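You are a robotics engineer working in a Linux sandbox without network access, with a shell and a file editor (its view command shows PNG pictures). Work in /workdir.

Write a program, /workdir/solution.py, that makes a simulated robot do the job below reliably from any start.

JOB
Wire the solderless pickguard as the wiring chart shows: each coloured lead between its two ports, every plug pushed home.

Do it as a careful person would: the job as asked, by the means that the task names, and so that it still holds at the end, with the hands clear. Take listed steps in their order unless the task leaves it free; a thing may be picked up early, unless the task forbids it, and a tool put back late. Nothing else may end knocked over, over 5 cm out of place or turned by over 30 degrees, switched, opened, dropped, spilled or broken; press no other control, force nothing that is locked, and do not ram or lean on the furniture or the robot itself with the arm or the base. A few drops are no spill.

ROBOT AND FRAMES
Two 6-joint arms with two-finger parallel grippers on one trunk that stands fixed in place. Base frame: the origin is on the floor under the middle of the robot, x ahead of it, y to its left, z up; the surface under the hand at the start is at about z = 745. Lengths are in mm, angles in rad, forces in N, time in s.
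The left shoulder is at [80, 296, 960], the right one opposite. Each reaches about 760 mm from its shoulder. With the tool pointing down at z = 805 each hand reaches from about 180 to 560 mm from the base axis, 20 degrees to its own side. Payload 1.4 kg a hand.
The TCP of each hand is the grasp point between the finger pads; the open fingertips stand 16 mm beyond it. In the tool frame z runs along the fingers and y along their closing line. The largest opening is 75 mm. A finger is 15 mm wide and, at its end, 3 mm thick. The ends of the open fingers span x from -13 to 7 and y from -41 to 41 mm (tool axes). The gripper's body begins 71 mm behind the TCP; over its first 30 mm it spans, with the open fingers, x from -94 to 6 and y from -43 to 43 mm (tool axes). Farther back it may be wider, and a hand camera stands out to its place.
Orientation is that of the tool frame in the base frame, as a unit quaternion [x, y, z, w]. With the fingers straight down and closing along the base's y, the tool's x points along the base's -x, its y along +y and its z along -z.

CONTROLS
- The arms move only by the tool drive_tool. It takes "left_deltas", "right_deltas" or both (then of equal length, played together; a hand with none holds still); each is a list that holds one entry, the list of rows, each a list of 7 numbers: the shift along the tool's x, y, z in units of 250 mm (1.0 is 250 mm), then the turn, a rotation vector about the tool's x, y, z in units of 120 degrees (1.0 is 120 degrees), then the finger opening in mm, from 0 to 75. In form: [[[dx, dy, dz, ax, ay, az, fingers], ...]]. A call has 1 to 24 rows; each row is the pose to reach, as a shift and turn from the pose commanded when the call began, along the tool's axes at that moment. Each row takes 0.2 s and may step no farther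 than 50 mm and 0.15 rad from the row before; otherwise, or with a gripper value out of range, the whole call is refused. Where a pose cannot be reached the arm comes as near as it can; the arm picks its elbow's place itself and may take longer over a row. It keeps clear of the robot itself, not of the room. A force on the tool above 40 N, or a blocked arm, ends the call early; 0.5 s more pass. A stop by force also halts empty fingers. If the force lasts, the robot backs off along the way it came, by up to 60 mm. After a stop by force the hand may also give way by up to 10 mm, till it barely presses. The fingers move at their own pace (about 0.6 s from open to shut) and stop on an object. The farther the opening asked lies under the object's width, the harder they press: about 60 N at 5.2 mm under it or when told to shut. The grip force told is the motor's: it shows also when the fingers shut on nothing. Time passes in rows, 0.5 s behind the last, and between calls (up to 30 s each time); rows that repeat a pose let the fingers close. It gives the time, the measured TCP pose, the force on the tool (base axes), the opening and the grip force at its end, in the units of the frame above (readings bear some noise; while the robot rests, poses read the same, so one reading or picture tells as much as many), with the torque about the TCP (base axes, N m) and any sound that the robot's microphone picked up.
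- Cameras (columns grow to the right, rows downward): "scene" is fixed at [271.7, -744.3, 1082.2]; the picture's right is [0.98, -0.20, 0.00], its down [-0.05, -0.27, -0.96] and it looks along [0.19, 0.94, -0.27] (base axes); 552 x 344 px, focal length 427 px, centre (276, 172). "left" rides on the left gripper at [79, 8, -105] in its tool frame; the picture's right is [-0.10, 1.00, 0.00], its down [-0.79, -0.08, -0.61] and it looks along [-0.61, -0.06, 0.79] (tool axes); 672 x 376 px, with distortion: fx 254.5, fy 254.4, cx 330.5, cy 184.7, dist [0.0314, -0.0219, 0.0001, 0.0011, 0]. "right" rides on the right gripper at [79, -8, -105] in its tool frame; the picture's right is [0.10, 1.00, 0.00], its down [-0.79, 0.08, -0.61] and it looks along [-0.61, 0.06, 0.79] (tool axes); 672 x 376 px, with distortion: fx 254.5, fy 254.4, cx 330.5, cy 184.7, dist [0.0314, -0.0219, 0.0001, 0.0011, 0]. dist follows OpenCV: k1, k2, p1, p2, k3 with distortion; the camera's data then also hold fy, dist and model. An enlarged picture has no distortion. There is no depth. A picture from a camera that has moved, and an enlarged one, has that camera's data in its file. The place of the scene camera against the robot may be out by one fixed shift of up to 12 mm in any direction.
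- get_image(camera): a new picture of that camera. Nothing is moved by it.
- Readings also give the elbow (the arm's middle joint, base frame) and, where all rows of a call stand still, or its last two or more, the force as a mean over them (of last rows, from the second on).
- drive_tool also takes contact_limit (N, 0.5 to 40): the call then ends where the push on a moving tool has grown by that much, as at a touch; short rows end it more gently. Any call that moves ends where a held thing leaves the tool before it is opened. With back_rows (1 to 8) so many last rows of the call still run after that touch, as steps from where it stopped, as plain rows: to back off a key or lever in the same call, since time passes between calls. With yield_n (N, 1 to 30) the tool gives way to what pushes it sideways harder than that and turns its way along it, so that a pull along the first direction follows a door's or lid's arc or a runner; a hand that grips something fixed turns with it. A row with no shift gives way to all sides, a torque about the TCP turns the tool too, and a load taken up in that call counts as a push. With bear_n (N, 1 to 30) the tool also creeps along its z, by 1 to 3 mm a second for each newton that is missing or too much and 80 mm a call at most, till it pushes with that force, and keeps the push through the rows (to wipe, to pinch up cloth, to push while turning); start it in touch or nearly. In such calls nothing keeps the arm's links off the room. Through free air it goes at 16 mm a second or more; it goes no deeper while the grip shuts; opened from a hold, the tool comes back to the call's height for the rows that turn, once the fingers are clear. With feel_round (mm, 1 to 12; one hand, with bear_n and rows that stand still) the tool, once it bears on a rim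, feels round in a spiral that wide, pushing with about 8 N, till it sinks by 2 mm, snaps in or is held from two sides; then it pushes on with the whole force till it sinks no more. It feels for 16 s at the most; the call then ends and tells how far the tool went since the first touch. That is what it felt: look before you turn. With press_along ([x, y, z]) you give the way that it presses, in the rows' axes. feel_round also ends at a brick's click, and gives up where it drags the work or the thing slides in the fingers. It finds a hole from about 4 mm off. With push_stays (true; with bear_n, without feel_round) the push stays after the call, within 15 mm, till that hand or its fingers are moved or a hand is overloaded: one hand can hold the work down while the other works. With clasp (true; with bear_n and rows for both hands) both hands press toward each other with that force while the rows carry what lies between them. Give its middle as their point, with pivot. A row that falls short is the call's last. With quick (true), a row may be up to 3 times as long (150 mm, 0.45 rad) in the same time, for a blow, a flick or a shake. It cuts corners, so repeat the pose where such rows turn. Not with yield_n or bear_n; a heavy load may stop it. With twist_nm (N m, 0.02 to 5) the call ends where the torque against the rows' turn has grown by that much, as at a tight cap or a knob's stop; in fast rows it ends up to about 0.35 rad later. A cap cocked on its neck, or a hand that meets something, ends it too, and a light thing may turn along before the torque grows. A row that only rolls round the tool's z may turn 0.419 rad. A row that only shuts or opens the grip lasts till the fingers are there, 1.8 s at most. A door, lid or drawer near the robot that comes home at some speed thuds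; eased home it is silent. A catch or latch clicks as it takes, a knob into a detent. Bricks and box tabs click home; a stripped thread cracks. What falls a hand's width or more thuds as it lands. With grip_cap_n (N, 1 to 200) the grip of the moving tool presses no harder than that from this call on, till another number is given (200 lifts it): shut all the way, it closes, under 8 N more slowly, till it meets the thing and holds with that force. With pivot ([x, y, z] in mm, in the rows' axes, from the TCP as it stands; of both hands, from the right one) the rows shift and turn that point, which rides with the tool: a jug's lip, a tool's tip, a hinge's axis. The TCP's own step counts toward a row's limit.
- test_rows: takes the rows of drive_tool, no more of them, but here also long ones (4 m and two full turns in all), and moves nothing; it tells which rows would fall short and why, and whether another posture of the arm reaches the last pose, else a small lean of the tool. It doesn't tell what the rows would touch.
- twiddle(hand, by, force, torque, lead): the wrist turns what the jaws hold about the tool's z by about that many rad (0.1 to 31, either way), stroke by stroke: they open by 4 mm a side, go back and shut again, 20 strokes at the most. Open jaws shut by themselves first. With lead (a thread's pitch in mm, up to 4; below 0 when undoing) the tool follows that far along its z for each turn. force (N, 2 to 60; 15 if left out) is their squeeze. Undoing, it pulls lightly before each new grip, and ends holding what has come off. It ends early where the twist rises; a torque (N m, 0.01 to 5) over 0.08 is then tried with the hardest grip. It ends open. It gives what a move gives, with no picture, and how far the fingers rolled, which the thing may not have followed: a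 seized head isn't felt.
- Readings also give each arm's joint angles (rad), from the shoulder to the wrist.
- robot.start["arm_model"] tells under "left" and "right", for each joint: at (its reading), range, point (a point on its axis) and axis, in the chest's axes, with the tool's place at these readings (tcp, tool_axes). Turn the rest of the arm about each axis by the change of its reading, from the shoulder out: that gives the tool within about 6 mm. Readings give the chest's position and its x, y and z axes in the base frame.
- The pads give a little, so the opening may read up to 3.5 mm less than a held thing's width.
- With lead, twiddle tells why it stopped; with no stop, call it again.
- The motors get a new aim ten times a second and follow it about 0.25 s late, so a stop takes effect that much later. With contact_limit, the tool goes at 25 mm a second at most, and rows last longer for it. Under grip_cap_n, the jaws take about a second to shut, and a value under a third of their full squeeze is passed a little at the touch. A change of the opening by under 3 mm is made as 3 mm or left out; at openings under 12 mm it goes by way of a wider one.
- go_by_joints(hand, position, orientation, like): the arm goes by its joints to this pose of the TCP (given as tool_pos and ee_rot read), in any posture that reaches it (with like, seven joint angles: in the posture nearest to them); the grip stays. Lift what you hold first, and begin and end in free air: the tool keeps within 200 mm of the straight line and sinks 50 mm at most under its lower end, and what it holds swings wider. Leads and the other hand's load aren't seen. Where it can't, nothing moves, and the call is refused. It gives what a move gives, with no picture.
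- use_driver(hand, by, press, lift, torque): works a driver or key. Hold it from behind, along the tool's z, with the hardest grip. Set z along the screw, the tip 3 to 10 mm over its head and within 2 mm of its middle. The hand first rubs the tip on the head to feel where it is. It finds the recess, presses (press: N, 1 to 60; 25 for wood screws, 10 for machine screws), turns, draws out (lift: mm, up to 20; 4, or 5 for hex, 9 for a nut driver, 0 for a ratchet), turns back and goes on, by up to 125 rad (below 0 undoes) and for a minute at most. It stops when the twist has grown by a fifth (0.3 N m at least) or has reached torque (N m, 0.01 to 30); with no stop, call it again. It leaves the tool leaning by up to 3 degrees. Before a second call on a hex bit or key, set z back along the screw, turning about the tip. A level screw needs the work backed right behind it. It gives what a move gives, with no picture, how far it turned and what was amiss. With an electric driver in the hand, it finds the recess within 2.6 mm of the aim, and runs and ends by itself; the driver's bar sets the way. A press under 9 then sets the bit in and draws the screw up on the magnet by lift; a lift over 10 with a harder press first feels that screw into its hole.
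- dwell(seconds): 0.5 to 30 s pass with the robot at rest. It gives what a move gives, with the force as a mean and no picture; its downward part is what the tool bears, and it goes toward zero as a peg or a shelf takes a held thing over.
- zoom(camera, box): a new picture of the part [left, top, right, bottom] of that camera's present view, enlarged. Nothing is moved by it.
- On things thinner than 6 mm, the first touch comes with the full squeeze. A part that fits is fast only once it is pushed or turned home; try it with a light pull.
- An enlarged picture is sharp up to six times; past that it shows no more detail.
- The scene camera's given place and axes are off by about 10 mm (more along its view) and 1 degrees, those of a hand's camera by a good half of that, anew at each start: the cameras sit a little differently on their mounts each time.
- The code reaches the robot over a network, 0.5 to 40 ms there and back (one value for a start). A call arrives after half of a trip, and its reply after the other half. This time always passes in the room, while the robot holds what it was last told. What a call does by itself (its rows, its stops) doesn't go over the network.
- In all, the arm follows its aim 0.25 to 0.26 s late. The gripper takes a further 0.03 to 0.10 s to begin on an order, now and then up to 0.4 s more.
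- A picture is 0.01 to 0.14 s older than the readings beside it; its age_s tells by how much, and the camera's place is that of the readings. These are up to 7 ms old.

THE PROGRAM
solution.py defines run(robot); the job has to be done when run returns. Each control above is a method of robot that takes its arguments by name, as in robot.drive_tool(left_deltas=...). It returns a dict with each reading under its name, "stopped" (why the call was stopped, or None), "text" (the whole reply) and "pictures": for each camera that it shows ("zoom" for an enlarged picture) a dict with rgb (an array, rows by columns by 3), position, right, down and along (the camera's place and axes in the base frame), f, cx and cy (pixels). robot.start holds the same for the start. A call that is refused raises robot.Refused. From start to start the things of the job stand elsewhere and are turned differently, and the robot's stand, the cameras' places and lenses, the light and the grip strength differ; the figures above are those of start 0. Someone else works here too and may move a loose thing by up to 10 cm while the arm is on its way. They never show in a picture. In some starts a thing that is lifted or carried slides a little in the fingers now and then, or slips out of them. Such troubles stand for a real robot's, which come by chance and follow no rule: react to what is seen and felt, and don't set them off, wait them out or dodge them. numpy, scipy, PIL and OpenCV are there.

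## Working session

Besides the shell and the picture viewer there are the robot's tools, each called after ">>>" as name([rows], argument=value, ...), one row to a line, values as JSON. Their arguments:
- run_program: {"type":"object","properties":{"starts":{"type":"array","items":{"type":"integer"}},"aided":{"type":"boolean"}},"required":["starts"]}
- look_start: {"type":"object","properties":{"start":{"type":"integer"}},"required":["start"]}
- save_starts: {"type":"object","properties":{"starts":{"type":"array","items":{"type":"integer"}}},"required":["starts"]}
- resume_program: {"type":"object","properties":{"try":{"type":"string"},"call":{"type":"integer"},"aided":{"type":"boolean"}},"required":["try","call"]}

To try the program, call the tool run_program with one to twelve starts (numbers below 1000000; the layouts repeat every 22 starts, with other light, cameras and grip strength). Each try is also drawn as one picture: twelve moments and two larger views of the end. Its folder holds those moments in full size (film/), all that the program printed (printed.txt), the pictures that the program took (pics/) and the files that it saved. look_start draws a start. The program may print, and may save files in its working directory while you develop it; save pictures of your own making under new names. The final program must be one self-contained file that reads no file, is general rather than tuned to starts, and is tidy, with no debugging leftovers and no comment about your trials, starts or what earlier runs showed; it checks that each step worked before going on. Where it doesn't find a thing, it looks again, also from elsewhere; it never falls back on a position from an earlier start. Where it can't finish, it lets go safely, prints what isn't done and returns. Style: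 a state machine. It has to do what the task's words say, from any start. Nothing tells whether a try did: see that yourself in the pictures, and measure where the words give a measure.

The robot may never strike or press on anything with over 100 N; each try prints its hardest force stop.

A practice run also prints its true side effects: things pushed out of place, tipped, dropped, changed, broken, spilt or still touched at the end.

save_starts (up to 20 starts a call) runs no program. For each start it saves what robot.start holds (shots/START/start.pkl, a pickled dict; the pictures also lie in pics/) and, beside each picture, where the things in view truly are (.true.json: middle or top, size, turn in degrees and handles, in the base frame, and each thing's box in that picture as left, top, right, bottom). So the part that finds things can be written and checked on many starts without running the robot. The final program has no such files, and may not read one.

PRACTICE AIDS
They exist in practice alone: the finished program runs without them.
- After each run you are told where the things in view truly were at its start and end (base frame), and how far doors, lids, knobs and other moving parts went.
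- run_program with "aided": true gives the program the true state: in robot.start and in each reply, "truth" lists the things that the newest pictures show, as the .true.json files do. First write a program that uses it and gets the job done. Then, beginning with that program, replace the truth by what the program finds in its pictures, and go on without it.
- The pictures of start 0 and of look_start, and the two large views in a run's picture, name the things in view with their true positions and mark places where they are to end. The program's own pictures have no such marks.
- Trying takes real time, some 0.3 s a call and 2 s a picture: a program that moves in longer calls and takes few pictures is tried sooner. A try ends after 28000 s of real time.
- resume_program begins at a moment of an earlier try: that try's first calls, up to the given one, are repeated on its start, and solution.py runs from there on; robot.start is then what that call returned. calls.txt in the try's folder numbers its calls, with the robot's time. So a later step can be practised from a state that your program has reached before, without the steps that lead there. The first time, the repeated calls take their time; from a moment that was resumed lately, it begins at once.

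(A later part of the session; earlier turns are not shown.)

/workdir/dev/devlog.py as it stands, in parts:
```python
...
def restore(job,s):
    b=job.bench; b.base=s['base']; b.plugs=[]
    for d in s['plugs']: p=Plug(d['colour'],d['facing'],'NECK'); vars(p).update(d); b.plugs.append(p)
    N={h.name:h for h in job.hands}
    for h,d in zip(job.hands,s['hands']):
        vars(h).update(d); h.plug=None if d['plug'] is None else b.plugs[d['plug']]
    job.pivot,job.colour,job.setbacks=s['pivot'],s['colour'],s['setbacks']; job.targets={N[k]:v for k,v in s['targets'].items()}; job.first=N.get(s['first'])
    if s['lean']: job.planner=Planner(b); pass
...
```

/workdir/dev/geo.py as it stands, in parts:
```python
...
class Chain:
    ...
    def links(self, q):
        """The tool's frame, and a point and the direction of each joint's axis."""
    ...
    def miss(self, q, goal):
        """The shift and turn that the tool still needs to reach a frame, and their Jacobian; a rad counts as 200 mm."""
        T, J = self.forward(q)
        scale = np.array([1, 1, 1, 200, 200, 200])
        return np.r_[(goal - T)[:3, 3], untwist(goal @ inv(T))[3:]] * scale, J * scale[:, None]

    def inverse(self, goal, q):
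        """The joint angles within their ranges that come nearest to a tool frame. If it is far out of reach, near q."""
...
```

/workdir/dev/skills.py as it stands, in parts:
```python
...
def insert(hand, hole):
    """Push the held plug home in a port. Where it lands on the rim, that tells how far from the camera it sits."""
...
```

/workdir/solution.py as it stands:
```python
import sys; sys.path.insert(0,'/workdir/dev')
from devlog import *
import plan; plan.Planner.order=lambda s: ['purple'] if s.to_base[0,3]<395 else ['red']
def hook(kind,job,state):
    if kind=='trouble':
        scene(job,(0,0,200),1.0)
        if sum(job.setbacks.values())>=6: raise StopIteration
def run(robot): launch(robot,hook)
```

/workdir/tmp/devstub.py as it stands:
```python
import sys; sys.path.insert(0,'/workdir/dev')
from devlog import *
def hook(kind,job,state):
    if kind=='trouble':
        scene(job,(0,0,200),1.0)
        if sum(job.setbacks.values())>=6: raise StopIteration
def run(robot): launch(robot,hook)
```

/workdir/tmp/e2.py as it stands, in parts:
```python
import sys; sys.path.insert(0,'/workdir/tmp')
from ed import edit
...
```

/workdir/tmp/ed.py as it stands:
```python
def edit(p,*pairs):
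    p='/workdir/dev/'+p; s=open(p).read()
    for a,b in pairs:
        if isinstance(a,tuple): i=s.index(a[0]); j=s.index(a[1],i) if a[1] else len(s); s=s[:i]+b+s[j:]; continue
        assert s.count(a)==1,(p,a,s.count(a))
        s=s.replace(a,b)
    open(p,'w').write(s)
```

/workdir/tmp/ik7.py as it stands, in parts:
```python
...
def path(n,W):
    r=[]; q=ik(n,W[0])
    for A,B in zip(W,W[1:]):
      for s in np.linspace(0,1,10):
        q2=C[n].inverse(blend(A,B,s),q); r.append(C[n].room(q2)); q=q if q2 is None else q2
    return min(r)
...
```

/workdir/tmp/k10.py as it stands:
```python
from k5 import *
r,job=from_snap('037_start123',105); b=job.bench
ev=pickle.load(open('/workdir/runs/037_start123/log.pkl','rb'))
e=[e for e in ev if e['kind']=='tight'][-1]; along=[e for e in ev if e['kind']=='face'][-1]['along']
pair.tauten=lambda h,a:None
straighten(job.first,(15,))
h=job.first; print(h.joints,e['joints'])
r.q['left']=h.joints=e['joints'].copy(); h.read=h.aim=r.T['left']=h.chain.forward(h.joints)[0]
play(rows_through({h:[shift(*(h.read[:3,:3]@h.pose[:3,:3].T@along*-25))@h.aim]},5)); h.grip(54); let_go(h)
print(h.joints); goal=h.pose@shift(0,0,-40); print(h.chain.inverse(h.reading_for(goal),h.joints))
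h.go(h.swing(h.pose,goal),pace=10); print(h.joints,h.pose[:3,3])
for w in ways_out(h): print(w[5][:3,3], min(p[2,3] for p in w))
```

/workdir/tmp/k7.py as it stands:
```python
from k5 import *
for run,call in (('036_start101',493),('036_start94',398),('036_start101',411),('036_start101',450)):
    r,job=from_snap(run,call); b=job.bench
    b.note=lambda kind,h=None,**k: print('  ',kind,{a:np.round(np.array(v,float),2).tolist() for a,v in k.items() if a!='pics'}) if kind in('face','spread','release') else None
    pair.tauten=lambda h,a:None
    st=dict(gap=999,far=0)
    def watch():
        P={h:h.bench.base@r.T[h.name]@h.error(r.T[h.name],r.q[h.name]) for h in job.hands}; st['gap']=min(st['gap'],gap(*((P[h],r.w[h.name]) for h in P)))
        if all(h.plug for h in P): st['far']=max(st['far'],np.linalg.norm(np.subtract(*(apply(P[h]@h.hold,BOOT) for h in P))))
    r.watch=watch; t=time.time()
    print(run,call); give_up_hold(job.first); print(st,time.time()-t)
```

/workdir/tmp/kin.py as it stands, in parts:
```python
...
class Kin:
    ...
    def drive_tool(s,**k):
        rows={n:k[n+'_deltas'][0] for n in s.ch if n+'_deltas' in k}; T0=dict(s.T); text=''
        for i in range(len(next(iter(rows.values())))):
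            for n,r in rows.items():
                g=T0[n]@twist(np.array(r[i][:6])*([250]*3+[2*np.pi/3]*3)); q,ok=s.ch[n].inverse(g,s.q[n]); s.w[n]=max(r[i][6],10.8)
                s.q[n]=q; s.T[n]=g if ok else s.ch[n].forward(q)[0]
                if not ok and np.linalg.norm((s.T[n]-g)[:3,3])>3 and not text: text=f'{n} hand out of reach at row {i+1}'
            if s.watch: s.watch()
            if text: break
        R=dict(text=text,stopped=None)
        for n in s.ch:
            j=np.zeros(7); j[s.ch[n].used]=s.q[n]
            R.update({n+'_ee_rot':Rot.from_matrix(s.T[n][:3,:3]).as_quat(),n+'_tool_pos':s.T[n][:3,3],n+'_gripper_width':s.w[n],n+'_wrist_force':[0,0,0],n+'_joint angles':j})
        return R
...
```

```bash
cd /workdir/tmp; python - <<'E'
import sys; sys.path.insert(0,'/workdir/tmp')
s=open('kin.py').read()
s=s.replace("q,ok=s.ch[n].inverse(g,s.q[n]);","q=s.ch[n].inverse(g,s.q[n]); ok=np.linalg.norm(s.ch[n].miss(q,g)[0])<1;")
open('kin.py','w').write(s)
from ed import edit
edit('devlog.py',("vars(h).update(d); h.plug=","vars(h).update(d); h.chain.level=h.chain.links(h.chain.LEVEL); h.plug="))
E
python k10.py; python k7.py; time python k1.py
```

```text
[ 0.27  0.59  1.08  1.21  0.26 -1.27] [ 0.24  0.6   1.18  1.24  0.22 -1.42]
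[ 0.26  0.58  1.12  1.19  0.23 -1.3 ]
[ 0.18  0.66  0.96  1.54  0.21 -1.57]
[ 0.18  0.66  0.96  1.54  0.21 -1.57] [ 82.2   25.81 322.15]
[146.17 206.55 322.14] 250.00388325167452
[146.18 206.55 252.15] 247.27742970979756
036_start101 493
   spread {'beside': 1.0}
   spread {'beside': 1.0}
   face {'cost': 119.05, 'along': [-0.02, -0.5, -0.87], 'leaving': [0.99, 0.0, 0.17], 'n': 34.0}
   release {'limit': 0.0}
{'gap': np.float64(24.483384051400968), 'far': np.float64(123.90233192675854)} 2.7036049365997314
036_start94 398
   face {'cost': 191.58, 'along': [0.46, -0.82, -0.34], 'leaving': [0.97, 0.24, -0.03], 'n': 68.0}
   release {'limit': 0.0}
{'gap': np.float64(15.260743083764847), 'far': np.float64(124.207204171774)} 1.3654685020446777
036_start101 411
   spread {'beside': 1.0}
   spread {'beside': 1.0}
   face {'cost': 211.34, 'along': [-0.85, 0.53, 0.0], 'leaving': [0.89, 0.03, 0.46], 'n': 25.0}
   release {'limit': 0.0}
{'gap': np.float64(18.443083468342536), 'far': np.float64(124.57125584912133)} 2.6181771755218506
036_start101 450
   face {'cost': 264.41, 'along': [0.53, 0.85, 0.0], 'leaving': [0.96, -0.22, -0.14], 'n': 36.0}
   release {'limit': 15.0}
{'gap': np.float64(54.16592680654775), 'far': np.float64(123.89751552981052)} 1.835649013519287
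l back (1, 0, 0.17) 0 ok gap 13 far 136  2s 
      face cost=66.93 along=[0.5  0.87 0.  ] leaving=[ 1.    0.   -0.09] n=29.0 
      release limit=15.0
r back (1, 0, 0.17) 0 ok gap 13 far 136  2s 
      face cost=66.95 along=[ 0.5  -0.87  0.  ] leaving=[ 1.    0.   -0.09] n=29.0 
      release limit=15.0
l back (0.6, 0.7, 0.4) 0 ok gap 17 far 134  2s 
      arrange tool=[ 0.47  0.   -0.88] pads=[0. 1. 0.] score=0.99 at=[ 405.   95. 1090.] turn=0.0 rise=0.0 n=81.0 
      face cost=83.24 along=[0.5  0.87 0.  ] leaving=[0.99 0.   0.17] n=17.0 
      release limit=0.0
r top0 (0.7, 0, -0.7) 0 ok gap 19 far 126  7s 
      second look  
      arrange tool=[ 0. -1.  0.] pads=[ 0. -0. -1.] score=0.88 at=[ 450. -110. 1250.] turn=45.0 rise=34.0 n=17.0 
      arrange tool=[ 0.21  0.   -0.98] pads=[0. 1. 0.] score=1.03 at=[ 400.  -90. 1400.] turn=0.0 rise=0.0 n=5.0 
      face cost=79.27 along=[ 0.25 -0.43 -0.87] leaving=[ 1.    0.   -0.09] n=53.0 
      release limit=15.0
r sq (0.7, 0, -0.7) 30 ok gap 23 far 131  5s 
      second look  
      arrange tool=[ 0. -1.  0.] pads=[ 0. -0. -1.] score=1.02 at=[ 405.  -95. 1090.] turn=15.0 rise=0.0 n=18.0 
      face cost=30.85 along=[ 0.    0.5  -0.87] leaving=[0.89 0.   0.46] n=42.0 
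      release limit=0.0
l sq (0.2, 0.95, 0) 0 ok gap 53 far 128  1s 
      arrange tool=[ 0.47  0.   -0.88] pads=[0. 1. 0.] score=1.01 at=[ 405.   95. 1090.] turn=0.0 rise=0.0 n=200.0
l sq (0.2, -0.95, 0) 0 ok gap 52 far 128  1s 
      arrange tool=[ 0.47  0.   -0.88] pads=[0. 1. 0.] score=1.01 at=[ 405.   95. 1090.] turn=0.0 rise=0.0 n=153.0
l side (1, 0, 0.17) 90 ok gap 27 far 138  4s 
      arrange tool=[ 0.47  0.   -0.88] pads=[0. 1. 0.] score=1.0 at=[ 420.  110. 1330.] turn=-45.0 rise=34.0 n=44.0 
      arrange tool=[ 0.34  0.   -0.94] pads=[0. 1. 0.] score=0.88 at=[ 455.   25. 1090.] turn=0.0 rise=17.0 n=4.0 
      face cost=71.4 along=[ 0.38  0.66 -0.64] leaving=[0.95 0.26 0.16] n=39.0 
      release limit=15.0
r side (0.5, 0.5, -0.7) 90 ok gap 72 far 124  8s 
      second look  
      arrange tool=[1. 0. 0.] pads=[ 0. -1. -0.] score=1.1 at=[ 420. -110. 1330.] turn=0.0 rise=17.0 n=64.0 
      arrange tool=[1. 0. 0.] pads=[ 0. -1. -0.] score=1.16 at=[ 450. -110. 1250.] turn=15.0 rise=0.0 n=53.0 
      face cost=71.31 along=[-0.5   0.87  0.  ] leaving=[ 0.89 -0.11  0.44] n=21.0 
      release limit=0.0
l sq (1, 0, 0.17) 180 ok gap 20 far 131  6s 
      second look  
      arrange tool=[0. 0. 1.] pads=[ 0. -1.  0.] score=1.2 at=[ 405.   95. 1090.] turn=0.0 rise=0.0 n=79.0 
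      face cost=68.19 along=[ 0.   -0.94 -0.34] leaving=[ 0.99 -0.    0.16] n=41.0 
      release limit=0.0
l sq (0, 0, -1) 0 FAIL the red plug hangs out of reach gap 140 far 0  3s 
      second look 
l sq (0.1, 0, 1) 0 ok gap 71 far 130  5s 
      second look  
      arrange tool=[1. 0. 0.] pads=[0. 1. 0.] score=1.2 at=[ 405.   95. 1090.] turn=0.0 rise=0.0 n=145.0 
      face cost=23.26 along=[-0.5  -0.87  0.  ] leaving=[ 0.99  0.   -0.15] n=33.0 
      release limit=0.0
real	0m48.023s
user	0m47.622s
sys	0m0.131s
```

```bash
cd /workdir; cat tmp/pl2.py; head -50 tmp/pl_after.txt
```

```text
import sys,pickle,time; sys.path.insert(0,'/workdir/dev')
import plan
from machine import *
class Rb: start=pickle.load(open('shots/0/start.pkl','rb'))
for x,y in [(x+float(sys.argv[1]),y+float(sys.argv[2])*np.sign(y-10)) for x,y in ((420,45),(470,-5),(470,45),(470,-105),(420,-105),(370,45),(470,-55),(370,-55),(370,-5),(420,95))]:
    b=Bench(); b.base=inv(shift(x,y,739)); b.hands=[Hand(Rb,n,b) for n in('left','right')]
    P=Planner(b); o=P.order(); print(x,y,[round(h.room(pointing((-45,190*h.side,220),5)),2) for h in b.hands],[round(P.nearest_hand(np.array([-75,yy,51]))[1].room(pointing((-75,yy,170),15)),2) for yy in(40,-90)],'look',[[round(h.room(pointing((a,c*h.side,z),12)),2) for a,c,z in PLUG_LOOKOUTS] for h in b.hands])
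    taken=frozenset();out=[]
    for col in o:
        s=col+' '
        p=P.first_ports(col,taken,*map(P.ports_for,b.hands))
        s+='/'.join(f'{a}@{P.lean[h,a]}' for h,a in zip(b.hands,p))
        final=set(p)==set(CHART[col]); k=max((0,1),key=lambda i:(in_line(p[1-i],p[i]),(b.hands[i].side==outward(col))!=final)); h2=b.hands[1-k]
        for sw in np.radians((0,20,40)):
            rm=[h2.room(shift(*(HOLES[p[k]]+(-APART*np.sin(sw),APART*h2.side*np.cos(sw),z)))@turn('x',-t*h2.side)@inv(upright_hold(P.lean[h2,p[1-k]]))) for z,t in((80,26),(50,32))]
            if min(rm)>.08: break
        rm+=[b.hands[k].room(shift(*(HOLES[p[k]]+75*UP))@turn('x',12*h2.side)@inv(upright_hold(P.lean[b.hands[k],p[k]])))]
        if min(rm)<0.05 or sw: s+=f' [WAIT {np.degrees(sw):.0f} {np.round(rm,2)}]'
        while set(p)!=set(CHART[col]):
            n=P.walks(CHART[col],taken)[p][1]; k=int(n[0]==p[0]); _,l,h=P.mover(p[k],n[k]); W=lifted_way(col,HOLES[p[k]],n[k],p[1-k]); T=next((t for t in(0,10,20,30) if all(h.room(shift(*w)@turn('y',-t)@inv(upright_hold(l)))>.12 for w in W)),'NO'); s+=f' [{p[k]}>{n[k]} {h.name[0]}{l}+{T}'+' X'*int(crosses(HOLES[p[k]],HOLES[n[k]],HOLES[p[1-k]]))+' IL'*int(in_line(p[1-k],n[k]))+']'; p=n
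        out.append(s); taken|=set(CHART[col])
    print('    ','\n     '.join(x for x in out if '[' in x or 'NONE' in x))
420.0 45.0 [np.float64(0.34), np.float64(0.29)] [np.float64(0.65), np.float64(0.6)] look [[np.float64(0.62), np.float64(0.47), np.float64(0.56), np.float64(0.53)], [np.float64(0.61), np.float64(0.44), np.float64(0.52), np.float64(0.41)]]
     white NECK@12/BRIDGE@12 [BRIDGE>SELECTOR N l12+0 X]
     black VOLUME OUT@12/BATTERY@12 [VOLUME OUT>JACK 9V r12+0 X]
470.0 -5.0 [np.float64(0.23), np.float64(0.24)] [np.float64(0.53), np.float64(0.62)] look [[np.float64(0.6), np.float64(0.46), np.float64(0.45), np.float64(0.4)], [np.float64(0.6), np.float64(0.47), np.float64(0.46), np.float64(0.41)]]
     black VOLUME OUT@20/BATTERY@12 [VOLUME OUT>JACK 9V r12+0 X]
     white NECK@12/SELECTOR B@12 [SELECTOR B>SELECTOR N l12+0 X]
470.0 45.0 [np.float64(0.26), np.float64(0.2)] [np.float64(0.61), np.float64(0.55)] look [[np.float64(0.6), np.float64(0.48), np.float64(0.47), np.float64(0.47)], [np.float64(0.59), np.float64(0.44), np.float64(0.42), np.float64(0.31)]]
     white NECK@12/SELECTOR OUT@16 [SELECTOR OUT>SELECTOR N l12+0 X]
     yellow MIDDLE@12/VOLUME IN@12 [VOLUME IN>SELECTOR M l12+0 X]
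     black VOLUME OUT@12/BATTERY@16 [VOLUME OUT>JACK 9V r12+0 X]
470.0 -105.0 [np.float64(0.1), np.float64(0.27)] [np.float64(0.58), np.float64(0.71)] look [[np.float64(0.57), np.float64(0.37), np.float64(0.35), np.float64(-0.03)], [np.float64(0.59), np.float64(0.5), np.float64(0.48), np.float64(0.53)]]
     orange SELECTOR M@12/BRIDGE@12 [SELECTOR M>VOLUME IN r12+0] [BRIDGE>JACK SIG r12+0] [VOLUME IN>TREBLE OUT r12+0] [JACK SIG>BASS r12+0]
     black SELECTOR M@12/BRIDGE@12 [SELECTOR M>VOLUME IN r12+0] [BRIDGE>JACK SIG r12+0] [VOLUME IN>BRIDGE r12+0] [JACK SIG>BATTERY r12+0] [BRIDGE>JACK 9V r12+0 X]
     purple SELECTOR M@12/BRIDGE@12 [SELECTOR M>VOLUME IN r12+0] [BRIDGE>JACK SIG r12+0] [VOLUME IN>VOLUME OUT r12+0]
     green SELECTOR OUT@24/TREBLE IN@12 [SELECTOR OUT>VOLUME TONE r12+0]
420.0 -105.0 [np.float64(0.23), np.float64(0.35)] [np.float64(0.63), np.float64(0.73)] look [[np.float64(0.59), np.float64(0.4), np.float64(0.47), np.float64(0.26)], [np.float64(0.61), np.float64(0.47), np.float64(0.56), np.float64(0.58)]]
     orange VOLUME TONE@24/JACK SIG@12 [VOLUME TONE>TREBLE OUT r12+0] [JACK SIG>BASS r12+0]
     black VOLUME TONE@24/JACK SIG@12 [VOLUME TONE>BRIDGE r12+0] [JACK SIG>BATTERY r12+0] [BRIDGE>JACK 9V r12+0 X]
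     purple VOLUME TONE@24/JACK SIG@12 [VOLUME TONE>VOLUME OUT r12+0]
     green SELECTOR OUT@12/TREBLE IN@12 [SELECTOR OUT>VOLUME TONE r12+0]
370.0 45.0 [np.float64(0.37), np.float64(0.35)] [np.float64(0.67), np.float64(0.63)] look [[np.float64(0.59), np.float64(0.42), np.float64(0.61), np.float64(0.56)], [np.float64(0.59), np.float64(0.43), np.float64(0.58), np.float64(0.46)]]
     
470.0 -55.0 [np.float64(0.19), np.float64(0.26)] [np.float64(0.49), np.float64(0.67)] look [[np.float64(0.59), np.float64(0.43), np.float64(0.41), np.float64(0.28)], [np.float64(0.6), np.float64(0.49), np.float64(0.48), np.float64(0.48)]]
     orange VOLUME TONE@20/JACK SIG@12 [VOLUME TONE>TREBLE OUT r12+0] [JACK SIG>BASS r12+0]
     black VOLUME TONE@20/JACK SIG@12 [VOLUME TONE>BRIDGE r12+0] [JACK SIG>BATTERY r12+0] [BRIDGE>JACK 9V r12+0 X]
     purple VOLUME TONE@20/JACK SIG@12 [VOLUME TONE>VOLUME OUT r12+0]
370.0 -55.0 [np.float64(0.34), np.float64(0.37)] [np.float64(0.59), np.float64(0.71)] look [[np.float64(0.59), np.float64(0.42), np.float64(0.57), np.float64(0.45)], [np.float64(0.59), np.float64(0.42), np.float64(0.61), np.float64(0.57)]]
     black BRIDGE@12/BATTERY@12 [BRIDGE>JACK 9V r12+0 X]
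370.0 -5.0 [np.float64(0.36), np.float64(0.37)] [np.float64(0.62), np.float64(0.68)] look [[np.float64(0.59), np.float64(0.43), np.float64(0.59), np.float64(0.51)], [np.float64(0.59), np.float64(0.43), np.float64(0.6), np.float64(0.52)]]
     black BRIDGE@12/BATTERY@12 [BRIDGE>JACK 9V r12+0 X]
420.0 95.0 [np.float64(0.35), np.float64(0.25)] [np.float64(0.7), np.float64(0.54)] look [[np.float64(0.61), np.float64(0.47), np.float64(0.56), np.float64(0.57)], [np.float64(0.6), np.float64(0.41), np.float64(0.48), np.float64(0.29)]]
     white NECK@12/BRIDGE@20 [BRIDGE>SELECTOR N l12+0 X]
     yellow MIDDLE@12/VOLUME IN@12 [VOLUME IN>SELECTOR M l12+0 X]
```

```bash
cd /workdir; sed 's#/workdir/dev#/workdir/old/dev_037pre#' tmp/pl2.py > tmp/pl2_old.py; for a in "0 0" "10 10" "-10 -10"; do python tmp/pl2_old.py $a > /tmp/a.txt; python tmp/pl2.py $a > /tmp/b.txt; echo "== $a"; diff <(sed 's/np.float64//g' /tmp/a.txt) <(sed 's/np.float64//g' /tmp/b.txt) | cut -c1-220; done
```

```text
== 0 0
== 10 10
4c4
< 480.0 -15.0 [(0.2), (0.22)] [(0.5), (0.62)] look [[(0.59), (0.45), (0.42), (0.36)], [(0.59), (0.47), (0.44), (0.41)]]
---
> 480.0 -15.0 [(0.2), (0.22)] [(0.5), (0.62)] look [[(0.59), (0.45), (0.42), (0.35)], [(0.59), (0.47), (0.44), (0.41)]]
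14c14
< 480.0 -115.0 [(0.04), (0.25)] [(0.58), (0.7)] look [[(0.55), (0.35), (0.3), -1.0], [(0.57), (0.5), (0.45), (0.52)]]
---
> 480.0 -115.0 [(0.04), (0.25)] [(0.58), (0.7)] look [[(0.55), (0.35), (0.29), (-0.26)], [(0.57), (0.5), (0.45), (0.52)]]
31c31
< 380.0 -65.0 [(0.33), (0.37)] [(0.6), (0.72)] look [[(0.6), (0.42), (0.56), (0.42)], [(0.6), (0.43), (0.6), (0.57)]]
---
> 380.0 -65.0 [(0.33), (0.37)] [(0.6), (0.72)] look [[(0.6), (0.42), (0.55), (0.42)], [(0.6), (0.43), (0.6), (0.57)]]
== -10 -10
```

```bash
cd /workdir; rm -rf old/dev_038; cp -r dev old/dev_038; cp tmp/devstub.py solution.py; df -h /workdir | tail -1; du -sh runs
```

```text
/dev/vda        252G  9.1G   73G  12% /
7.0G	runs
```

>>> run_program(starts=[204,211,226,233,202,203,212,217,201,199,213,198])

```text
start 204: the program ran to its end; ended at 1072 s after 732 calls; force stops 0; side effects: none; picture: runs/038_start204/film.png
truly, at the start (base frame, mm): white lead middle [420.0, 326.0, 759.0]; white plug middle [340.0, 326.0, 758.0], turned 0.0 degrees; white plug middle [500.0, 326.0, 758.0], turned 180.0 degrees; yellow lead middle [420.0, 250.0, 759.0]; yellow plug middle [340.0, 250.0, 758.0], turned 0.0 degrees; yellow plug middle [500.0, 250.0, 758.0], turned 180.0 degrees; red lead middle [420.0, 377.0, 760.0]; red plug middle [350.0, 395.0, 745.0], turned -165.0 degrees; red plug middle [500.0, 364.0, 759.0], turned 180.0 degrees; blue lead middle [420.0, 288.0, 759.0]; blue plug middle [340.0, 288.0, 758.0], turned 0.0 degrees; blue plug middle [500.0, 288.0, 758.0], turned 180.0 degrees; green lead middle [420.0, -236.0, 759.0]; green plug middle [340.0, -236.0, 758.0], turned 0.0 degrees; green plug middle [500.0, -236.0, 758.0], turned 180.0 degrees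; orange lead middle [420.0, -160.0, 759.0]
truly, at the end (base frame, mm): white lead middle [437.0, 133.0, 815.0]; white plug middle [440.0, 135.0, 801.0], turned 0.0 degrees; white plug middle [383.0, 144.0, 801.0], turned 1.0 degrees; yellow lead middle [441.0, 116.0, 806.0]; yellow plug middle [383.0, 116.0, 801.0], turned 0.0 degrees; yellow plug middle [440.0, 77.0, 801.0], turned 1.0 degrees; red lead middle [445.0, 60.0, 807.0]; red plug middle [440.0, 19.0, 801.0], turned 1.0 degrees; red plug middle [383.0, 88.0, 801.0], turned 0.0 degrees; blue lead middle [420.0, 24.0, 798.0]; blue plug middle [383.0, 60.0, 801.0], turned 0.0 degrees; blue plug middle [400.0, 21.0, 801.0], turned 1.0 degrees; green lead middle [393.0, -27.0, 791.0]; green plug middle [363.0, -36.0, 801.0], turned 1.0 degrees; green plug middle [367.0, 7.0, 801.0], turned 0.0 degrees; orange lead middle [371.0, -86.0, 794.0]
the red plug is not in rack -80 +319
All leads are wired and pushed home.

start 211: the program ran to its end; ended at 850 s after 525 calls; force stops 2, the hardest at 52 N; side effects: lm purple lead a is still touched; lm purple lead b is still touched; lm purple lead is still touched; picture: runs/038_start211/film.png
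truly, at the start (base frame, mm): white lead middle [370.0, 326.0, 759.0]; white plug middle [290.0, 326.0, 758.0], turned 0.0 degrees; white plug middle [450.0, 326.0, 758.0], turned 180.0 degrees; yellow lead middle [370.0, 250.0, 759.0]; yellow plug middle [290.0, 250.0, 758.0], turned 0.0 degrees; yellow plug middle [450.0, 250.0, 758.0], turned 180.0 degrees; red lead middle [370.0, 364.0, 759.0]; red plug middle [290.0, 364.0, 758.0], turned 0.0 degrees; red plug middle [450.0, 364.0, 758.0], turned 180.0 degrees; blue lead middle [370.0, 288.0, 759.0]; blue plug middle [290.0, 288.0, 758.0], turned 0.0 degrees; blue plug middle [450.0, 288.0, 758.0], turned 180.0 degrees; green lead middle [370.0, -236.0, 759.0]; green plug middle [290.0, -236.0, 758.0], turned 0.0 degrees; green plug middle [450.0, -236.0, 758.0], turned 180.0 degrees; orange lead middle [370.0, -160.0, 759.0]
truly, at the end (base frame, mm): white lead middle [390.0, 156.0, 795.0]; white plug middle [333.0, 144.0, 801.0], turned 1.0 degrees; white plug middle [390.0, 135.0, 801.0], turned 1.0 degrees; yellow lead middle [396.0, 111.0, 809.0]; yellow plug middle [333.0, 116.0, 801.0], turned 0.0 degrees; yellow plug middle [390.0, 77.0, 801.0], turned 1.0 degrees; red lead middle [395.0, 64.0, 807.0]; red plug middle [333.0, 88.0, 801.0], turned 0.0 degrees; red plug middle [390.0, 19.0, 801.0], turned 1.0 degrees; blue lead middle [370.0, 288.0, 759.0]; blue plug middle [290.0, 288.0, 758.0], turned 0.0 degrees; blue plug middle [450.0, 288.0, 758.0], turned 180.0 degrees; green lead middle [370.0, -236.0, 759.0]; green plug middle [290.0, -236.0, 758.0], turned 0.0 degrees; green plug middle [450.0, -236.0, 758.0], turned 180.0 degrees; orange lead middle [322.0, -86.0, 794.0]
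the purple plug is not in rack -80 -319
the purple plug is not in rack +80 -319
CATCH: the purple plug is not seen hanging from its cord
CATCH: stopped in row 4 (left hand): the arm was blocked (arm near the other arm); the commanded pose is now the measured one
LOWER: the right hand cannot reach where it is to go
LOWER: the right hand cannot reach where it is to go
LOWER: the right hand cannot reach where it is to go
LOWER: stopped in row 2 (right hand): the force on the tool passed its limit at 40 N (the readings are from after the stop) (hand on the other arm); the commanded pose is now the measured one
LOWER: stopped in row 4 (right hand): the force on the tool passed its limit at 52 N (the readings are from after the stop) (hand on the other arm); the commanded pose is now the measured one

start 226: the program ran to its end; ended at 1034 s after 703 calls; force stops 0; side effects: none; picture: runs/038_start226/film.png
truly, at the start (base frame, mm): white lead middle [420.0, 326.0, 759.0]; white plug middle [340.0, 326.0, 758.0], turned 0.0 degrees; white plug middle [500.0, 326.0, 758.0], turned 180.0 degrees; yellow lead middle [420.0, 250.0, 759.0]; yellow plug middle [340.0, 250.0, 758.0], turned 0.0 degrees; yellow plug middle [500.0, 250.0, 758.0], turned 180.0 degrees; red lead middle [420.0, 377.0, 760.0]; red plug middle [350.0, 395.0, 745.0], turned -165.0 degrees; red plug middle [500.0, 364.0, 759.0], turned 180.0 degrees; blue lead middle [420.0, 288.0, 759.0]; blue plug middle [340.0, 288.0, 758.0], turned 0.0 degrees; blue plug middle [500.0, 288.0, 758.0], turned 180.0 degrees; green lead middle [420.0, -236.0, 759.0]; green plug middle [340.0, -236.0, 758.0], turned 0.0 degrees; green plug middle [500.0, -236.0, 758.0], turned 180.0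 degrees; orange lead middle [420.0, -160.0, 759.0]
truly, at the end (base frame, mm): white lead middle [437.0, 133.0, 815.0]; white plug middle [440.0, 135.0, 801.0], turned 0.0 degrees; white plug middle [383.0, 144.0, 801.0], turned 1.0 degrees; yellow lead middle [441.0, 116.0, 806.0]; yellow plug middle [383.0, 116.0, 801.0], turned 0.0 degrees; yellow plug middle [440.0, 77.0, 801.0], turned 1.0 degrees; red lead middle [445.0, 60.0, 808.0]; red plug middle [440.0, 19.0, 801.0], turned 2.0 degrees; red plug middle [383.0, 88.0, 801.0], turned 0.0 degrees; blue lead middle [420.0, 24.0, 798.0]; blue plug middle [383.0, 60.0, 801.0], turned 0.0 degrees; blue plug middle [400.0, 21.0, 801.0], turned 1.0 degrees; green lead middle [393.0, -27.0, 791.0]; green plug middle [363.0, -36.0, 801.0], turned 1.0 degrees; green plug middle [367.0, 7.0, 801.0], turned 0.0 degrees; orange lead middle [372.0, -86.0, 794.0]
the red plug is not in rack -80 +319
All leads are wired and pushed home.

start 233: the program ran to its end; ended at 1028 s after 687 calls; force stops 0; side effects: none; picture: runs/038_start233/film.png
truly, at the start (base frame, mm): white lead middle [370.0, 326.0, 759.0]; white plug middle [290.0, 326.0, 758.0], turned 0.0 degrees; white plug middle [450.0, 326.0, 758.0], turned 180.0 degrees; yellow lead middle [370.0, 250.0, 759.0]; yellow plug middle [290.0, 250.0, 758.0], turned 0.0 degrees; yellow plug middle [450.0, 250.0, 758.0], turned 180.0 degrees; red lead middle [370.0, 364.0, 759.0]; red plug middle [290.0, 364.0, 758.0], turned 0.0 degrees; red plug middle [450.0, 364.0, 758.0], turned 180.0 degrees; blue lead middle [370.0, 288.0, 759.0]; blue plug middle [290.0, 288.0, 758.0], turned 0.0 degrees; blue plug middle [450.0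, 288.0, 758.0], turned 180.0 degrees; green lead middle [370.0, -236.0, 759.0]; green plug middle [290.0, -236.0, 758.0], turned 0.0 degrees; green plug middle [450.0, -236.0, 758.0], turned 180.0 degrees; orange lead middle [370.0, -160.0, 759.0]
truly, at the end (base frame, mm): white lead middle [390.0, 156.0, 796.0]; white plug middle [333.0, 144.0, 801.0], turned 1.0 degrees; white plug middle [390.0, 135.0, 801.0], turned 2.0 degrees; yellow lead middle [395.0, 112.0, 810.0]; yellow plug middle [333.0, 116.0, 801.0], turned 1.0 degrees; yellow plug middle [390.0, 77.0, 801.0], turned 1.0 degrees; red lead middle [395.0, 64.0, 807.0]; red plug middle [333.0, 88.0, 801.0], turned 0.0 degrees; red plug middle [390.0, 19.0, 801.0], turned 1.0 degrees; blue lead middle [370.0, 24.0, 798.0]; blue plug middle [333.0, 60.0, 801.0], turned 0.0 degrees; blue plug middle [350.0, 21.0, 801.0], turned 1.0 degrees; green lead middle [343.0, -27.0, 791.0]; green plug middle [313.0, -36.0, 801.0], turned 1.0 degrees; green plug middle [317.0, 7.0, 801.0], turned 1.0 degrees; orange lead middle [322.0, -86.0, 793.0]
the purple plug is not in rack -80 -319
the purple plug is not in rack +80 -319
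All leads are wired and pushed home.

start 202: the program ran to its end; ended at 1334 s after 1046 calls; force stops 0; side effects: none; picture: runs/038_start202/film.png
truly, at the start (base frame, mm): white lead middle [470.0, 176.0, 759.0]; white plug middle [390.0, 176.0, 758.0], turned 0.0 degrees; white plug middle [550.0, 176.0, 758.0], turned 180.0 degrees; yellow lead middle [470.0, 100.0, 759.0]; yellow plug middle [390.0, 100.0, 758.0], turned 0.0 degrees; yellow plug middle [550.0, 100.0, 758.0], turned 180.0 degrees; red lead middle [470.0, 214.0, 759.0]; red plug middle [390.0, 214.0, 758.0], turned 0.0 degrees; red plug middle [550.0, 214.0, 758.0], turned 180.0 degrees; blue lead middle [470.0, 138.0, 759.0]; blue plug middle [390.0, 138.0, 758.0], turned 0.0 degrees; blue plug middle [550.0, 138.0, 758.0], turned 180.0 degrees; green lead middle [470.0, -386.0, 759.0]; green plug middle [390.0, -386.0, 758.0], turned 0.0 degrees; green plug middle [550.0, -386.0, 758.0], turned 180.0 degrees; orange lead middle [470.0, -310.0, 759.0]
truly, at the end (base frame, mm): white lead middle [490.0, 6.0, 796.0]; white plug middle [433.0, -6.0, 801.0], turned 0.0 degrees; white plug middle [490.0, -15.0, 801.0], turned 0.0 degrees; yellow lead middle [495.0, -40.0, 801.0]; yellow plug middle [433.0, -34.0, 801.0], turned 0.0 degrees; yellow plug middle [490.0, -73.0, 801.0], turned 0.0 degrees; red lead middle [495.0, -86.0, 807.0]; red plug middle [433.0, -62.0, 801.0], turned 0.0 degrees; red plug middle [490.0, -131.0, 801.0], turned 0.0 degrees; blue lead middle [471.0, -127.0, 798.0]; blue plug middle [433.0, -90.0, 801.0], turned 0.0 degrees; blue plug middle [450.0, -129.0, 801.0], turned 0.0 degrees; green lead middle [443.0, -146.0, 804.0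]; green plug middle [413.0, -186.0, 801.0], turned 0.0 degrees; green plug middle [417.0, -143.0, 801.0], turned 1.0 degrees; orange lead middle [426.0, -233.0, 813.0]
All leads are wired and pushed home.

start 203: the program ran to its end; ended at 1032 s after 787 calls; force stops 0; side effects: none; picture: runs/038_start203/film.png
truly, at the start (base frame, mm): white lead middle [420.0, 176.0, 759.0]; white plug middle [340.0, 176.0, 758.0], turned 0.0 degrees; white plug middle [500.0, 176.0, 758.0], turned 180.0 degrees; yellow lead middle [420.0, 100.0, 759.0]; yellow plug middle [340.0, 100.0, 758.0], turned 0.0 degrees; yellow plug middle [500.0, 100.0, 758.0], turned 180.0 degrees; red lead middle [420.0, 214.0, 759.0]; red plug middle [340.0, 214.0, 758.0], turned 0.0 degrees; red plug middle [500.0, 214.0, 758.0], turned 180.0 degrees; blue lead middle [420.0, 138.0, 759.0]; blue plug middle [340.0, 138.0, 758.0], turned 0.0 degrees; blue plug middle [500.0, 138.0, 758.0], turned 180.0 degrees; green lead middle [420.0, -386.0, 759.0]; green plug middle [340.0, -386.0, 758.0], turned 0.0 degrees; green plug middle [500.0, -386.0, 758.0], turned 180.0 degrees; orange lead middle [420.0, -310.0, 759.0]
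truly, at the end (base frame, mm): white lead middle [439.0, 6.0, 795.0]; white plug middle [383.0, -6.0, 801.0], turned 1.0 degrees; white plug middle [440.0, -15.0, 801.0], turned 0.0 degrees; yellow lead middle [446.0, -39.0, 809.0]; yellow plug middle [383.0, -34.0, 801.0], turned 0.0 degrees; yellow plug middle [440.0, -73.0, 801.0], turned 1.0 degrees; red lead middle [445.0, -86.0, 807.0]; red plug middle [383.0, -62.0, 801.0], turned 0.0 degrees; red plug middle [440.0, -131.0, 801.0], turned 0.0 degrees; blue lead middle [420.0, -126.0, 798.0]; blue plug middle [383.0, -90.0, 801.0], turned 0.0 degrees; blue plug middle [400.0, -129.0, 801.0], turned 1.0 degrees; green lead middle [397.0, -153.0, 801.0]; green plug middle [363.0, -186.0, 801.0], turned 1.0 degrees; green plug middle [367.0, -143.0, 801.0], turned 0.0 degrees; orange lead middle [379.0, -231.0, 807.0]
All leads are wired and pushed home.

start 212: the program ran to its end; ended at 1045 s after 793 calls; force stops 0; side effects: none; picture: runs/038_start212/film.png
truly, at the start (base frame, mm): white lead middle [470.0, 226.0, 759.0]; white plug middle [390.0, 226.0, 758.0], turned 0.0 degrees; white plug middle [550.0, 226.0, 758.0], turned 180.0 degrees; yellow lead middle [470.0, 150.0, 759.0]; yellow plug middle [390.0, 150.0, 758.0], turned 0.0 degrees; yellow plug middle [550.0, 150.0, 758.0], turned 180.0 degrees; red lead middle [470.0, 264.0, 759.0]; red plug middle [390.0, 264.0, 758.0], turned 0.0 degrees; red plug middle [550.0, 264.0, 758.0], turned 180.0 degrees; blue lead middle [470.0, 188.0, 759.0]; blue plug middle [390.0, 188.0, 758.0], turned 0.0 degrees; blue plug middle [550.0, 188.0, 758.0], turned 180.0 degrees; green lead middle [470.0, -336.0, 759.0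]; green plug middle [390.0, -336.0, 758.0], turned 0.0 degrees; green plug middle [550.0, -336.0, 758.0], turned 180.0 degrees; orange lead middle [470.0, -260.0, 759.0]
truly, at the end (base frame, mm): white lead middle [489.0, 56.0, 795.0]; white plug middle [433.0, 44.0, 801.0], turned 0.0 degrees; white plug middle [490.0, 35.0, 801.0], turned 2.0 degrees; yellow lead middle [496.0, 11.0, 809.0]; yellow plug middle [433.0, 16.0, 801.0], turned 0.0 degrees; yellow plug middle [490.0, -23.0, 801.0], turned 1.0 degrees; red lead middle [495.0, -36.0, 807.0]; red plug middle [433.0, -12.0, 801.0], turned 1.0 degrees; red plug middle [490.0, -81.0, 801.0], turned 0.0 degrees; blue lead middle [470.0, -76.0, 798.0]; blue plug middle [433.0, -40.0, 801.0], turned 0.0 degrees; blue plug middle [450.0, -79.0, 801.0], turned 1.0 degrees; green lead middle [443.0, -95.0, 805.0]; green plug middle [413.0, -136.0, 801.0], turned 1.0 degrees; green plug middle [417.0, -93.0, 801.0], turned 1.0 degrees; orange lead middle [429.0, -180.0, 809.0]
All leads are wired and pushed home.

start 217: the program ran to its end; ended at 896 s after 657 calls; force stops 0; side effects: none; picture: runs/038_start217/film.png
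truly, at the start (base frame, mm): white lead middle [420.0, 376.0, 759.0]; white plug middle [340.0, 376.0, 758.0], turned 0.0 degrees; white plug middle [500.0, 376.0, 758.0], turned 180.0 degrees; yellow lead middle [420.0, 300.0, 759.0]; yellow plug middle [340.0, 300.0, 758.0], turned 0.0 degrees; yellow plug middle [500.0, 300.0, 758.0], turned 180.0 degrees; red lead middle [420.0, 414.0, 759.0]; red plug middle [340.0, 414.0, 758.0], turned 0.0 degrees; red plug middle [500.0, 414.0, 758.0], turned 180.0 degrees; blue lead middle [420.0, 338.0, 759.0]; blue plug middle [340.0, 338.0, 758.0], turned 0.0 degrees; blue plug middle [500.0, 338.0, 758.0], turned 180.0 degrees; green lead middle [420.0, -186.0, 759.0]; green plug middle [340.0, -186.0, 758.0], turned 0.0 degrees; green plug middle [500.0, -186.0, 758.0], turned 180.0 degrees; orange lead middle [420.0, -110.0, 759.0]
truly, at the end (base frame, mm): white lead middle [435.0, 175.0, 815.0]; white plug middle [440.0, 185.0, 801.0], turned 0.0 degrees; white plug middle [383.0, 194.0, 801.0], turned 1.0 degrees; yellow lead middle [435.0, 139.0, 817.0]; yellow plug middle [440.0, 127.0, 801.0], turned 0.0 degrees; yellow plug middle [383.0, 166.0, 801.0], turned 1.0 degrees; red lead middle [437.0, 104.0, 791.0]; red plug middle [383.0, 138.0, 801.0], turned 0.0 degrees; red plug middle [440.0, 69.0, 801.0], turned 1.0 degrees; blue lead middle [420.0, 74.0, 798.0]; blue plug middle [383.0, 110.0, 801.0], turned 0.0 degrees; blue plug middle [400.0, 71.0, 801.0], turned 1.0 degrees; green lead middle [393.0, 23.0, 791.0]; green plug middle [363.0, 14.0, 801.0], turned 1.0 degrees; green plug middle [367.0, 57.0, 801.0], turned 1.0 degrees; orange lead middle [372.0, -36.0, 794.0]
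All leads are wired and pushed home.

start 201: the program ran to its end; ended at 925 s after 673 calls; force stops 0; side effects: none; picture: runs/038_start201/film.png
truly, at the start (base frame, mm): white lead middle [470.0, 326.0, 759.0]; white plug middle [390.0, 326.0, 758.0], turned 0.0 degrees; white plug middle [550.0, 326.0, 758.0], turned 180.0 degrees; yellow lead middle [470.0, 250.0, 759.0]; yellow plug middle [390.0, 250.0, 758.0], turned 0.0 degrees; yellow plug middle [550.0, 250.0, 758.0], turned 180.0 degrees; red lead middle [470.0, 364.0, 759.0]; red plug middle [390.0, 364.0, 758.0], turned 0.0 degrees; red plug middle [550.0, 364.0, 758.0], turned 180.0 degrees; blue lead middle [470.0, 288.0, 759.0]; blue plug middle [390.0, 288.0, 758.0], turned 0.0 degrees; blue plug middle [550.0, 288.0, 758.0], turned 180.0 degrees; green lead middle [470.0, -236.0, 759.0]; green plug middle [390.0, -236.0, 758.0], turned 0.0 degrees; green plug middle [550.0, -236.0, 758.0], turned 180.0 degrees; orange lead middle [470.0, -160.0, 759.0]
truly, at the end (base frame, mm): white lead middle [485.0, 124.0, 814.0]; white plug middle [490.0, 135.0, 801.0], turned 0.0 degrees; white plug middle [433.0, 144.0, 801.0], turned 1.0 degrees; yellow lead middle [479.0, 84.0, 812.0]; yellow plug middle [490.0, 77.0, 801.0], turned 0.0 degrees; yellow plug middle [433.0, 116.0, 801.0], turned 1.0 degrees; red lead middle [494.0, 64.0, 802.0]; red plug middle [433.0, 88.0, 801.0], turned 0.0 degrees; red plug middle [490.0, 19.0, 801.0], turned 1.0 degrees; blue lead middle [470.0, 24.0, 798.0]; blue plug middle [433.0, 60.0, 801.0], turned 0.0 degrees; blue plug middle [450.0, 21.0, 801.0], turned 1.0 degrees; green lead middle [443.0, -27.0, 791.0]; green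 plug middle [413.0, -36.0, 801.0], turned 1.0 degrees; green plug middle [417.0, 7.0, 801.0], turned 0.0 degrees; orange lead middle [421.0, -86.0, 794.0]
All leads are wired and pushed home.

start 199: the program ran to its end; ended at 974 s after 757 calls; force stops 1, the hardest at 40 N; side effects: none; picture: runs/038_start199/film.png
truly, at the start (base frame, mm): white lead middle [470.0, 276.0, 759.0]; white plug middle [390.0, 276.0, 758.0], turned 0.0 degrees; white plug middle [550.0, 276.0, 758.0], turned 180.0 degrees; yellow lead middle [470.0, 200.0, 759.0]; yellow plug middle [390.0, 200.0, 758.0], turned 0.0 degrees; yellow plug middle [550.0, 200.0, 758.0], turned 180.0 degrees; red lead middle [470.0, 314.0, 759.0]; red plug middle [390.0, 314.0, 758.0], turned 0.0 degrees; red plug middle [550.0, 314.0, 758.0], turned 180.0 degrees; blue lead middle [470.0, 238.0, 759.0]; blue plug middle [390.0, 238.0, 758.0], turned 0.0 degrees; blue plug middle [550.0, 238.0, 758.0], turned 180.0 degrees; green lead middle [470.0, -286.0, 759.0]; green plug middle [390.0, -286.0, 758.0], turned 0.0 degrees; green plug middle [550.0, -286.0, 758.0], turned 180.0 degrees; orange lead middle [470.0, -210.0, 759.0]
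truly, at the end (base frame, mm): white lead middle [484.0, 72.0, 814.0]; white plug middle [490.0, 85.0, 801.0], turned 0.0 degrees; white plug middle [433.0, 94.0, 801.0], turned 1.0 degrees; yellow lead middle [490.0, 66.0, 807.0]; yellow plug middle [433.0, 66.0, 801.0], turned 0.0 degrees; yellow plug middle [490.0, 27.0, 801.0], turned 1.0 degrees; red lead middle [495.0, 14.0, 807.0]; red plug middle [433.0, 38.0, 801.0], turned 0.0 degrees; red plug middle [490.0, -31.0, 801.0], turned 1.0 degrees; blue lead middle [470.0, -26.0, 798.0]; blue plug middle [433.0, 10.0, 801.0], turned 0.0 degrees; blue plug middle [450.0, -29.0, 801.0], turned 1.0 degrees; green lead middle [443.0, -77.0, 791.0]; green plug middle [413.0, -86.0, 801.0], turned 1.0 degrees; green plug middle [417.0, -43.0, 801.0], turned 1.0 degrees; orange lead middle [422.0, -136.0, 793.0]
All leads are wired and pushed home.

start 213: the program ran to its end; ended at 810 s after 600 calls; force stops 0; side effects: none; picture: runs/038_start213/film.png
truly, at the start (base frame, mm): white lead middle [370.0, 226.0, 759.0]; white plug middle [290.0, 226.0, 758.0], turned 0.0 degrees; white plug middle [450.0, 226.0, 758.0], turned 180.0 degrees; yellow lead middle [370.0, 150.0, 759.0]; yellow plug middle [290.0, 150.0, 758.0], turned 0.0 degrees; yellow plug middle [450.0, 150.0, 758.0], turned 180.0 degrees; red lead middle [370.0, 264.0, 759.0]; red plug middle [290.0, 264.0, 758.0], turned 0.0 degrees; red plug middle [450.0, 264.0, 758.0], turned 180.0 degrees; blue lead middle [370.0, 188.0, 759.0]; blue plug middle [290.0, 188.0, 758.0], turned 0.0 degrees; blue plug middle [450.0, 188.0, 758.0], turned 180.0 degrees; green lead middle [370.0, -336.0, 759.0]; green plug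 middle [290.0, -336.0, 758.0], turned 0.0 degrees; green plug middle [450.0, -336.0, 758.0], turned 180.0 degrees; orange lead middle [370.0, -260.0, 759.0]
truly, at the end (base frame, mm): white lead middle [390.0, 56.0, 796.0]; white plug middle [333.0, 44.0, 801.0], turned 0.0 degrees; white plug middle [390.0, 35.0, 801.0], turned 1.0 degrees; yellow lead middle [395.0, 10.0, 801.0]; yellow plug middle [333.0, 16.0, 801.0], turned 0.0 degrees; yellow plug middle [390.0, -23.0, 801.0], turned 1.0 degrees; red lead middle [395.0, -36.0, 806.0]; red plug middle [333.0, -12.0, 801.0], turned 0.0 degrees; red plug middle [390.0, -81.0, 801.0], turned 1.0 degrees; blue lead middle [370.0, -76.0, 798.0]; blue plug middle [333.0, -40.0, 801.0], turned 0.0 degrees; blue plug middle [350.0, -79.0, 801.0], turned 1.0 degrees; green lead middle [343.0, -127.0, 791.0]; green plug middle [313.0, -136.0, 801.0], turned 1.0 degrees; green plug middle [317.0, -93.0, 801.0], turned 0.0 degrees; orange lead middle [322.0, -186.0, 794.0]
All leads are wired and pushed home.

start 198: the program ran to its end; ended at 912 s after 658 calls; force stops 0; side effects: none; picture: runs/038_start198/film.png
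truly, at the start (base frame, mm): white lead middle [420.0, 326.0, 759.0]; white plug middle [340.0, 326.0, 758.0], turned 0.0 degrees; white plug middle [500.0, 326.0, 758.0], turned 180.0 degrees; yellow lead middle [420.0, 250.0, 759.0]; yellow plug middle [340.0, 250.0, 758.0], turned 0.0 degrees; yellow plug middle [500.0, 250.0, 758.0], turned 180.0 degrees; red lead middle [420.0, 364.0, 759.0]; red plug middle [340.0, 364.0, 758.0], turned 0.0 degrees; red plug middle [500.0, 364.0, 758.0], turned 180.0 degrees; blue lead middle [420.0, 288.0, 759.0]; blue plug middle [340.0, 288.0, 758.0], turned 0.0 degrees; blue plug middle [500.0, 288.0, 758.0], turned 180.0 degrees; green lead middle [420.0, -236.0, 759.0]; green plug middle [340.0, -236.0, 758.0], turned 0.0 degrees; green plug middle [500.0, -236.0, 758.0], turned 180.0 degrees; orange lead middle [420.0, -160.0, 759.0]
truly, at the end (base frame, mm): white lead middle [437.0, 134.0, 815.0]; white plug middle [440.0, 135.0, 801.0], turned 0.0 degrees; white plug middle [383.0, 144.0, 801.0], turned 0.0 degrees; yellow lead middle [440.0, 116.0, 806.0]; yellow plug middle [383.0, 116.0, 801.0], turned 0.0 degrees; yellow plug middle [440.0, 77.0, 801.0], turned 0.0 degrees; red lead middle [445.0, 64.0, 807.0]; red plug middle [383.0, 88.0, 801.0], turned 0.0 degrees; red plug middle [440.0, 19.0, 801.0], turned 0.0 degrees; blue lead middle [420.0, 24.0, 798.0]; blue plug middle [383.0, 60.0, 801.0], turned 0.0 degrees; blue plug middle [400.0, 21.0, 801.0], turned 1.0 degrees; green lead middle [393.0, -27.0, 791.0]; green plug middle [363.0, -36.0, 801.0], turned 1.0 degrees; green plug middle [367.0, 7.0, 801.0], turned 0.0 degrees; orange lead middle [372.0, -86.0, 794.0]
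All leads are wired and pushed home.
```

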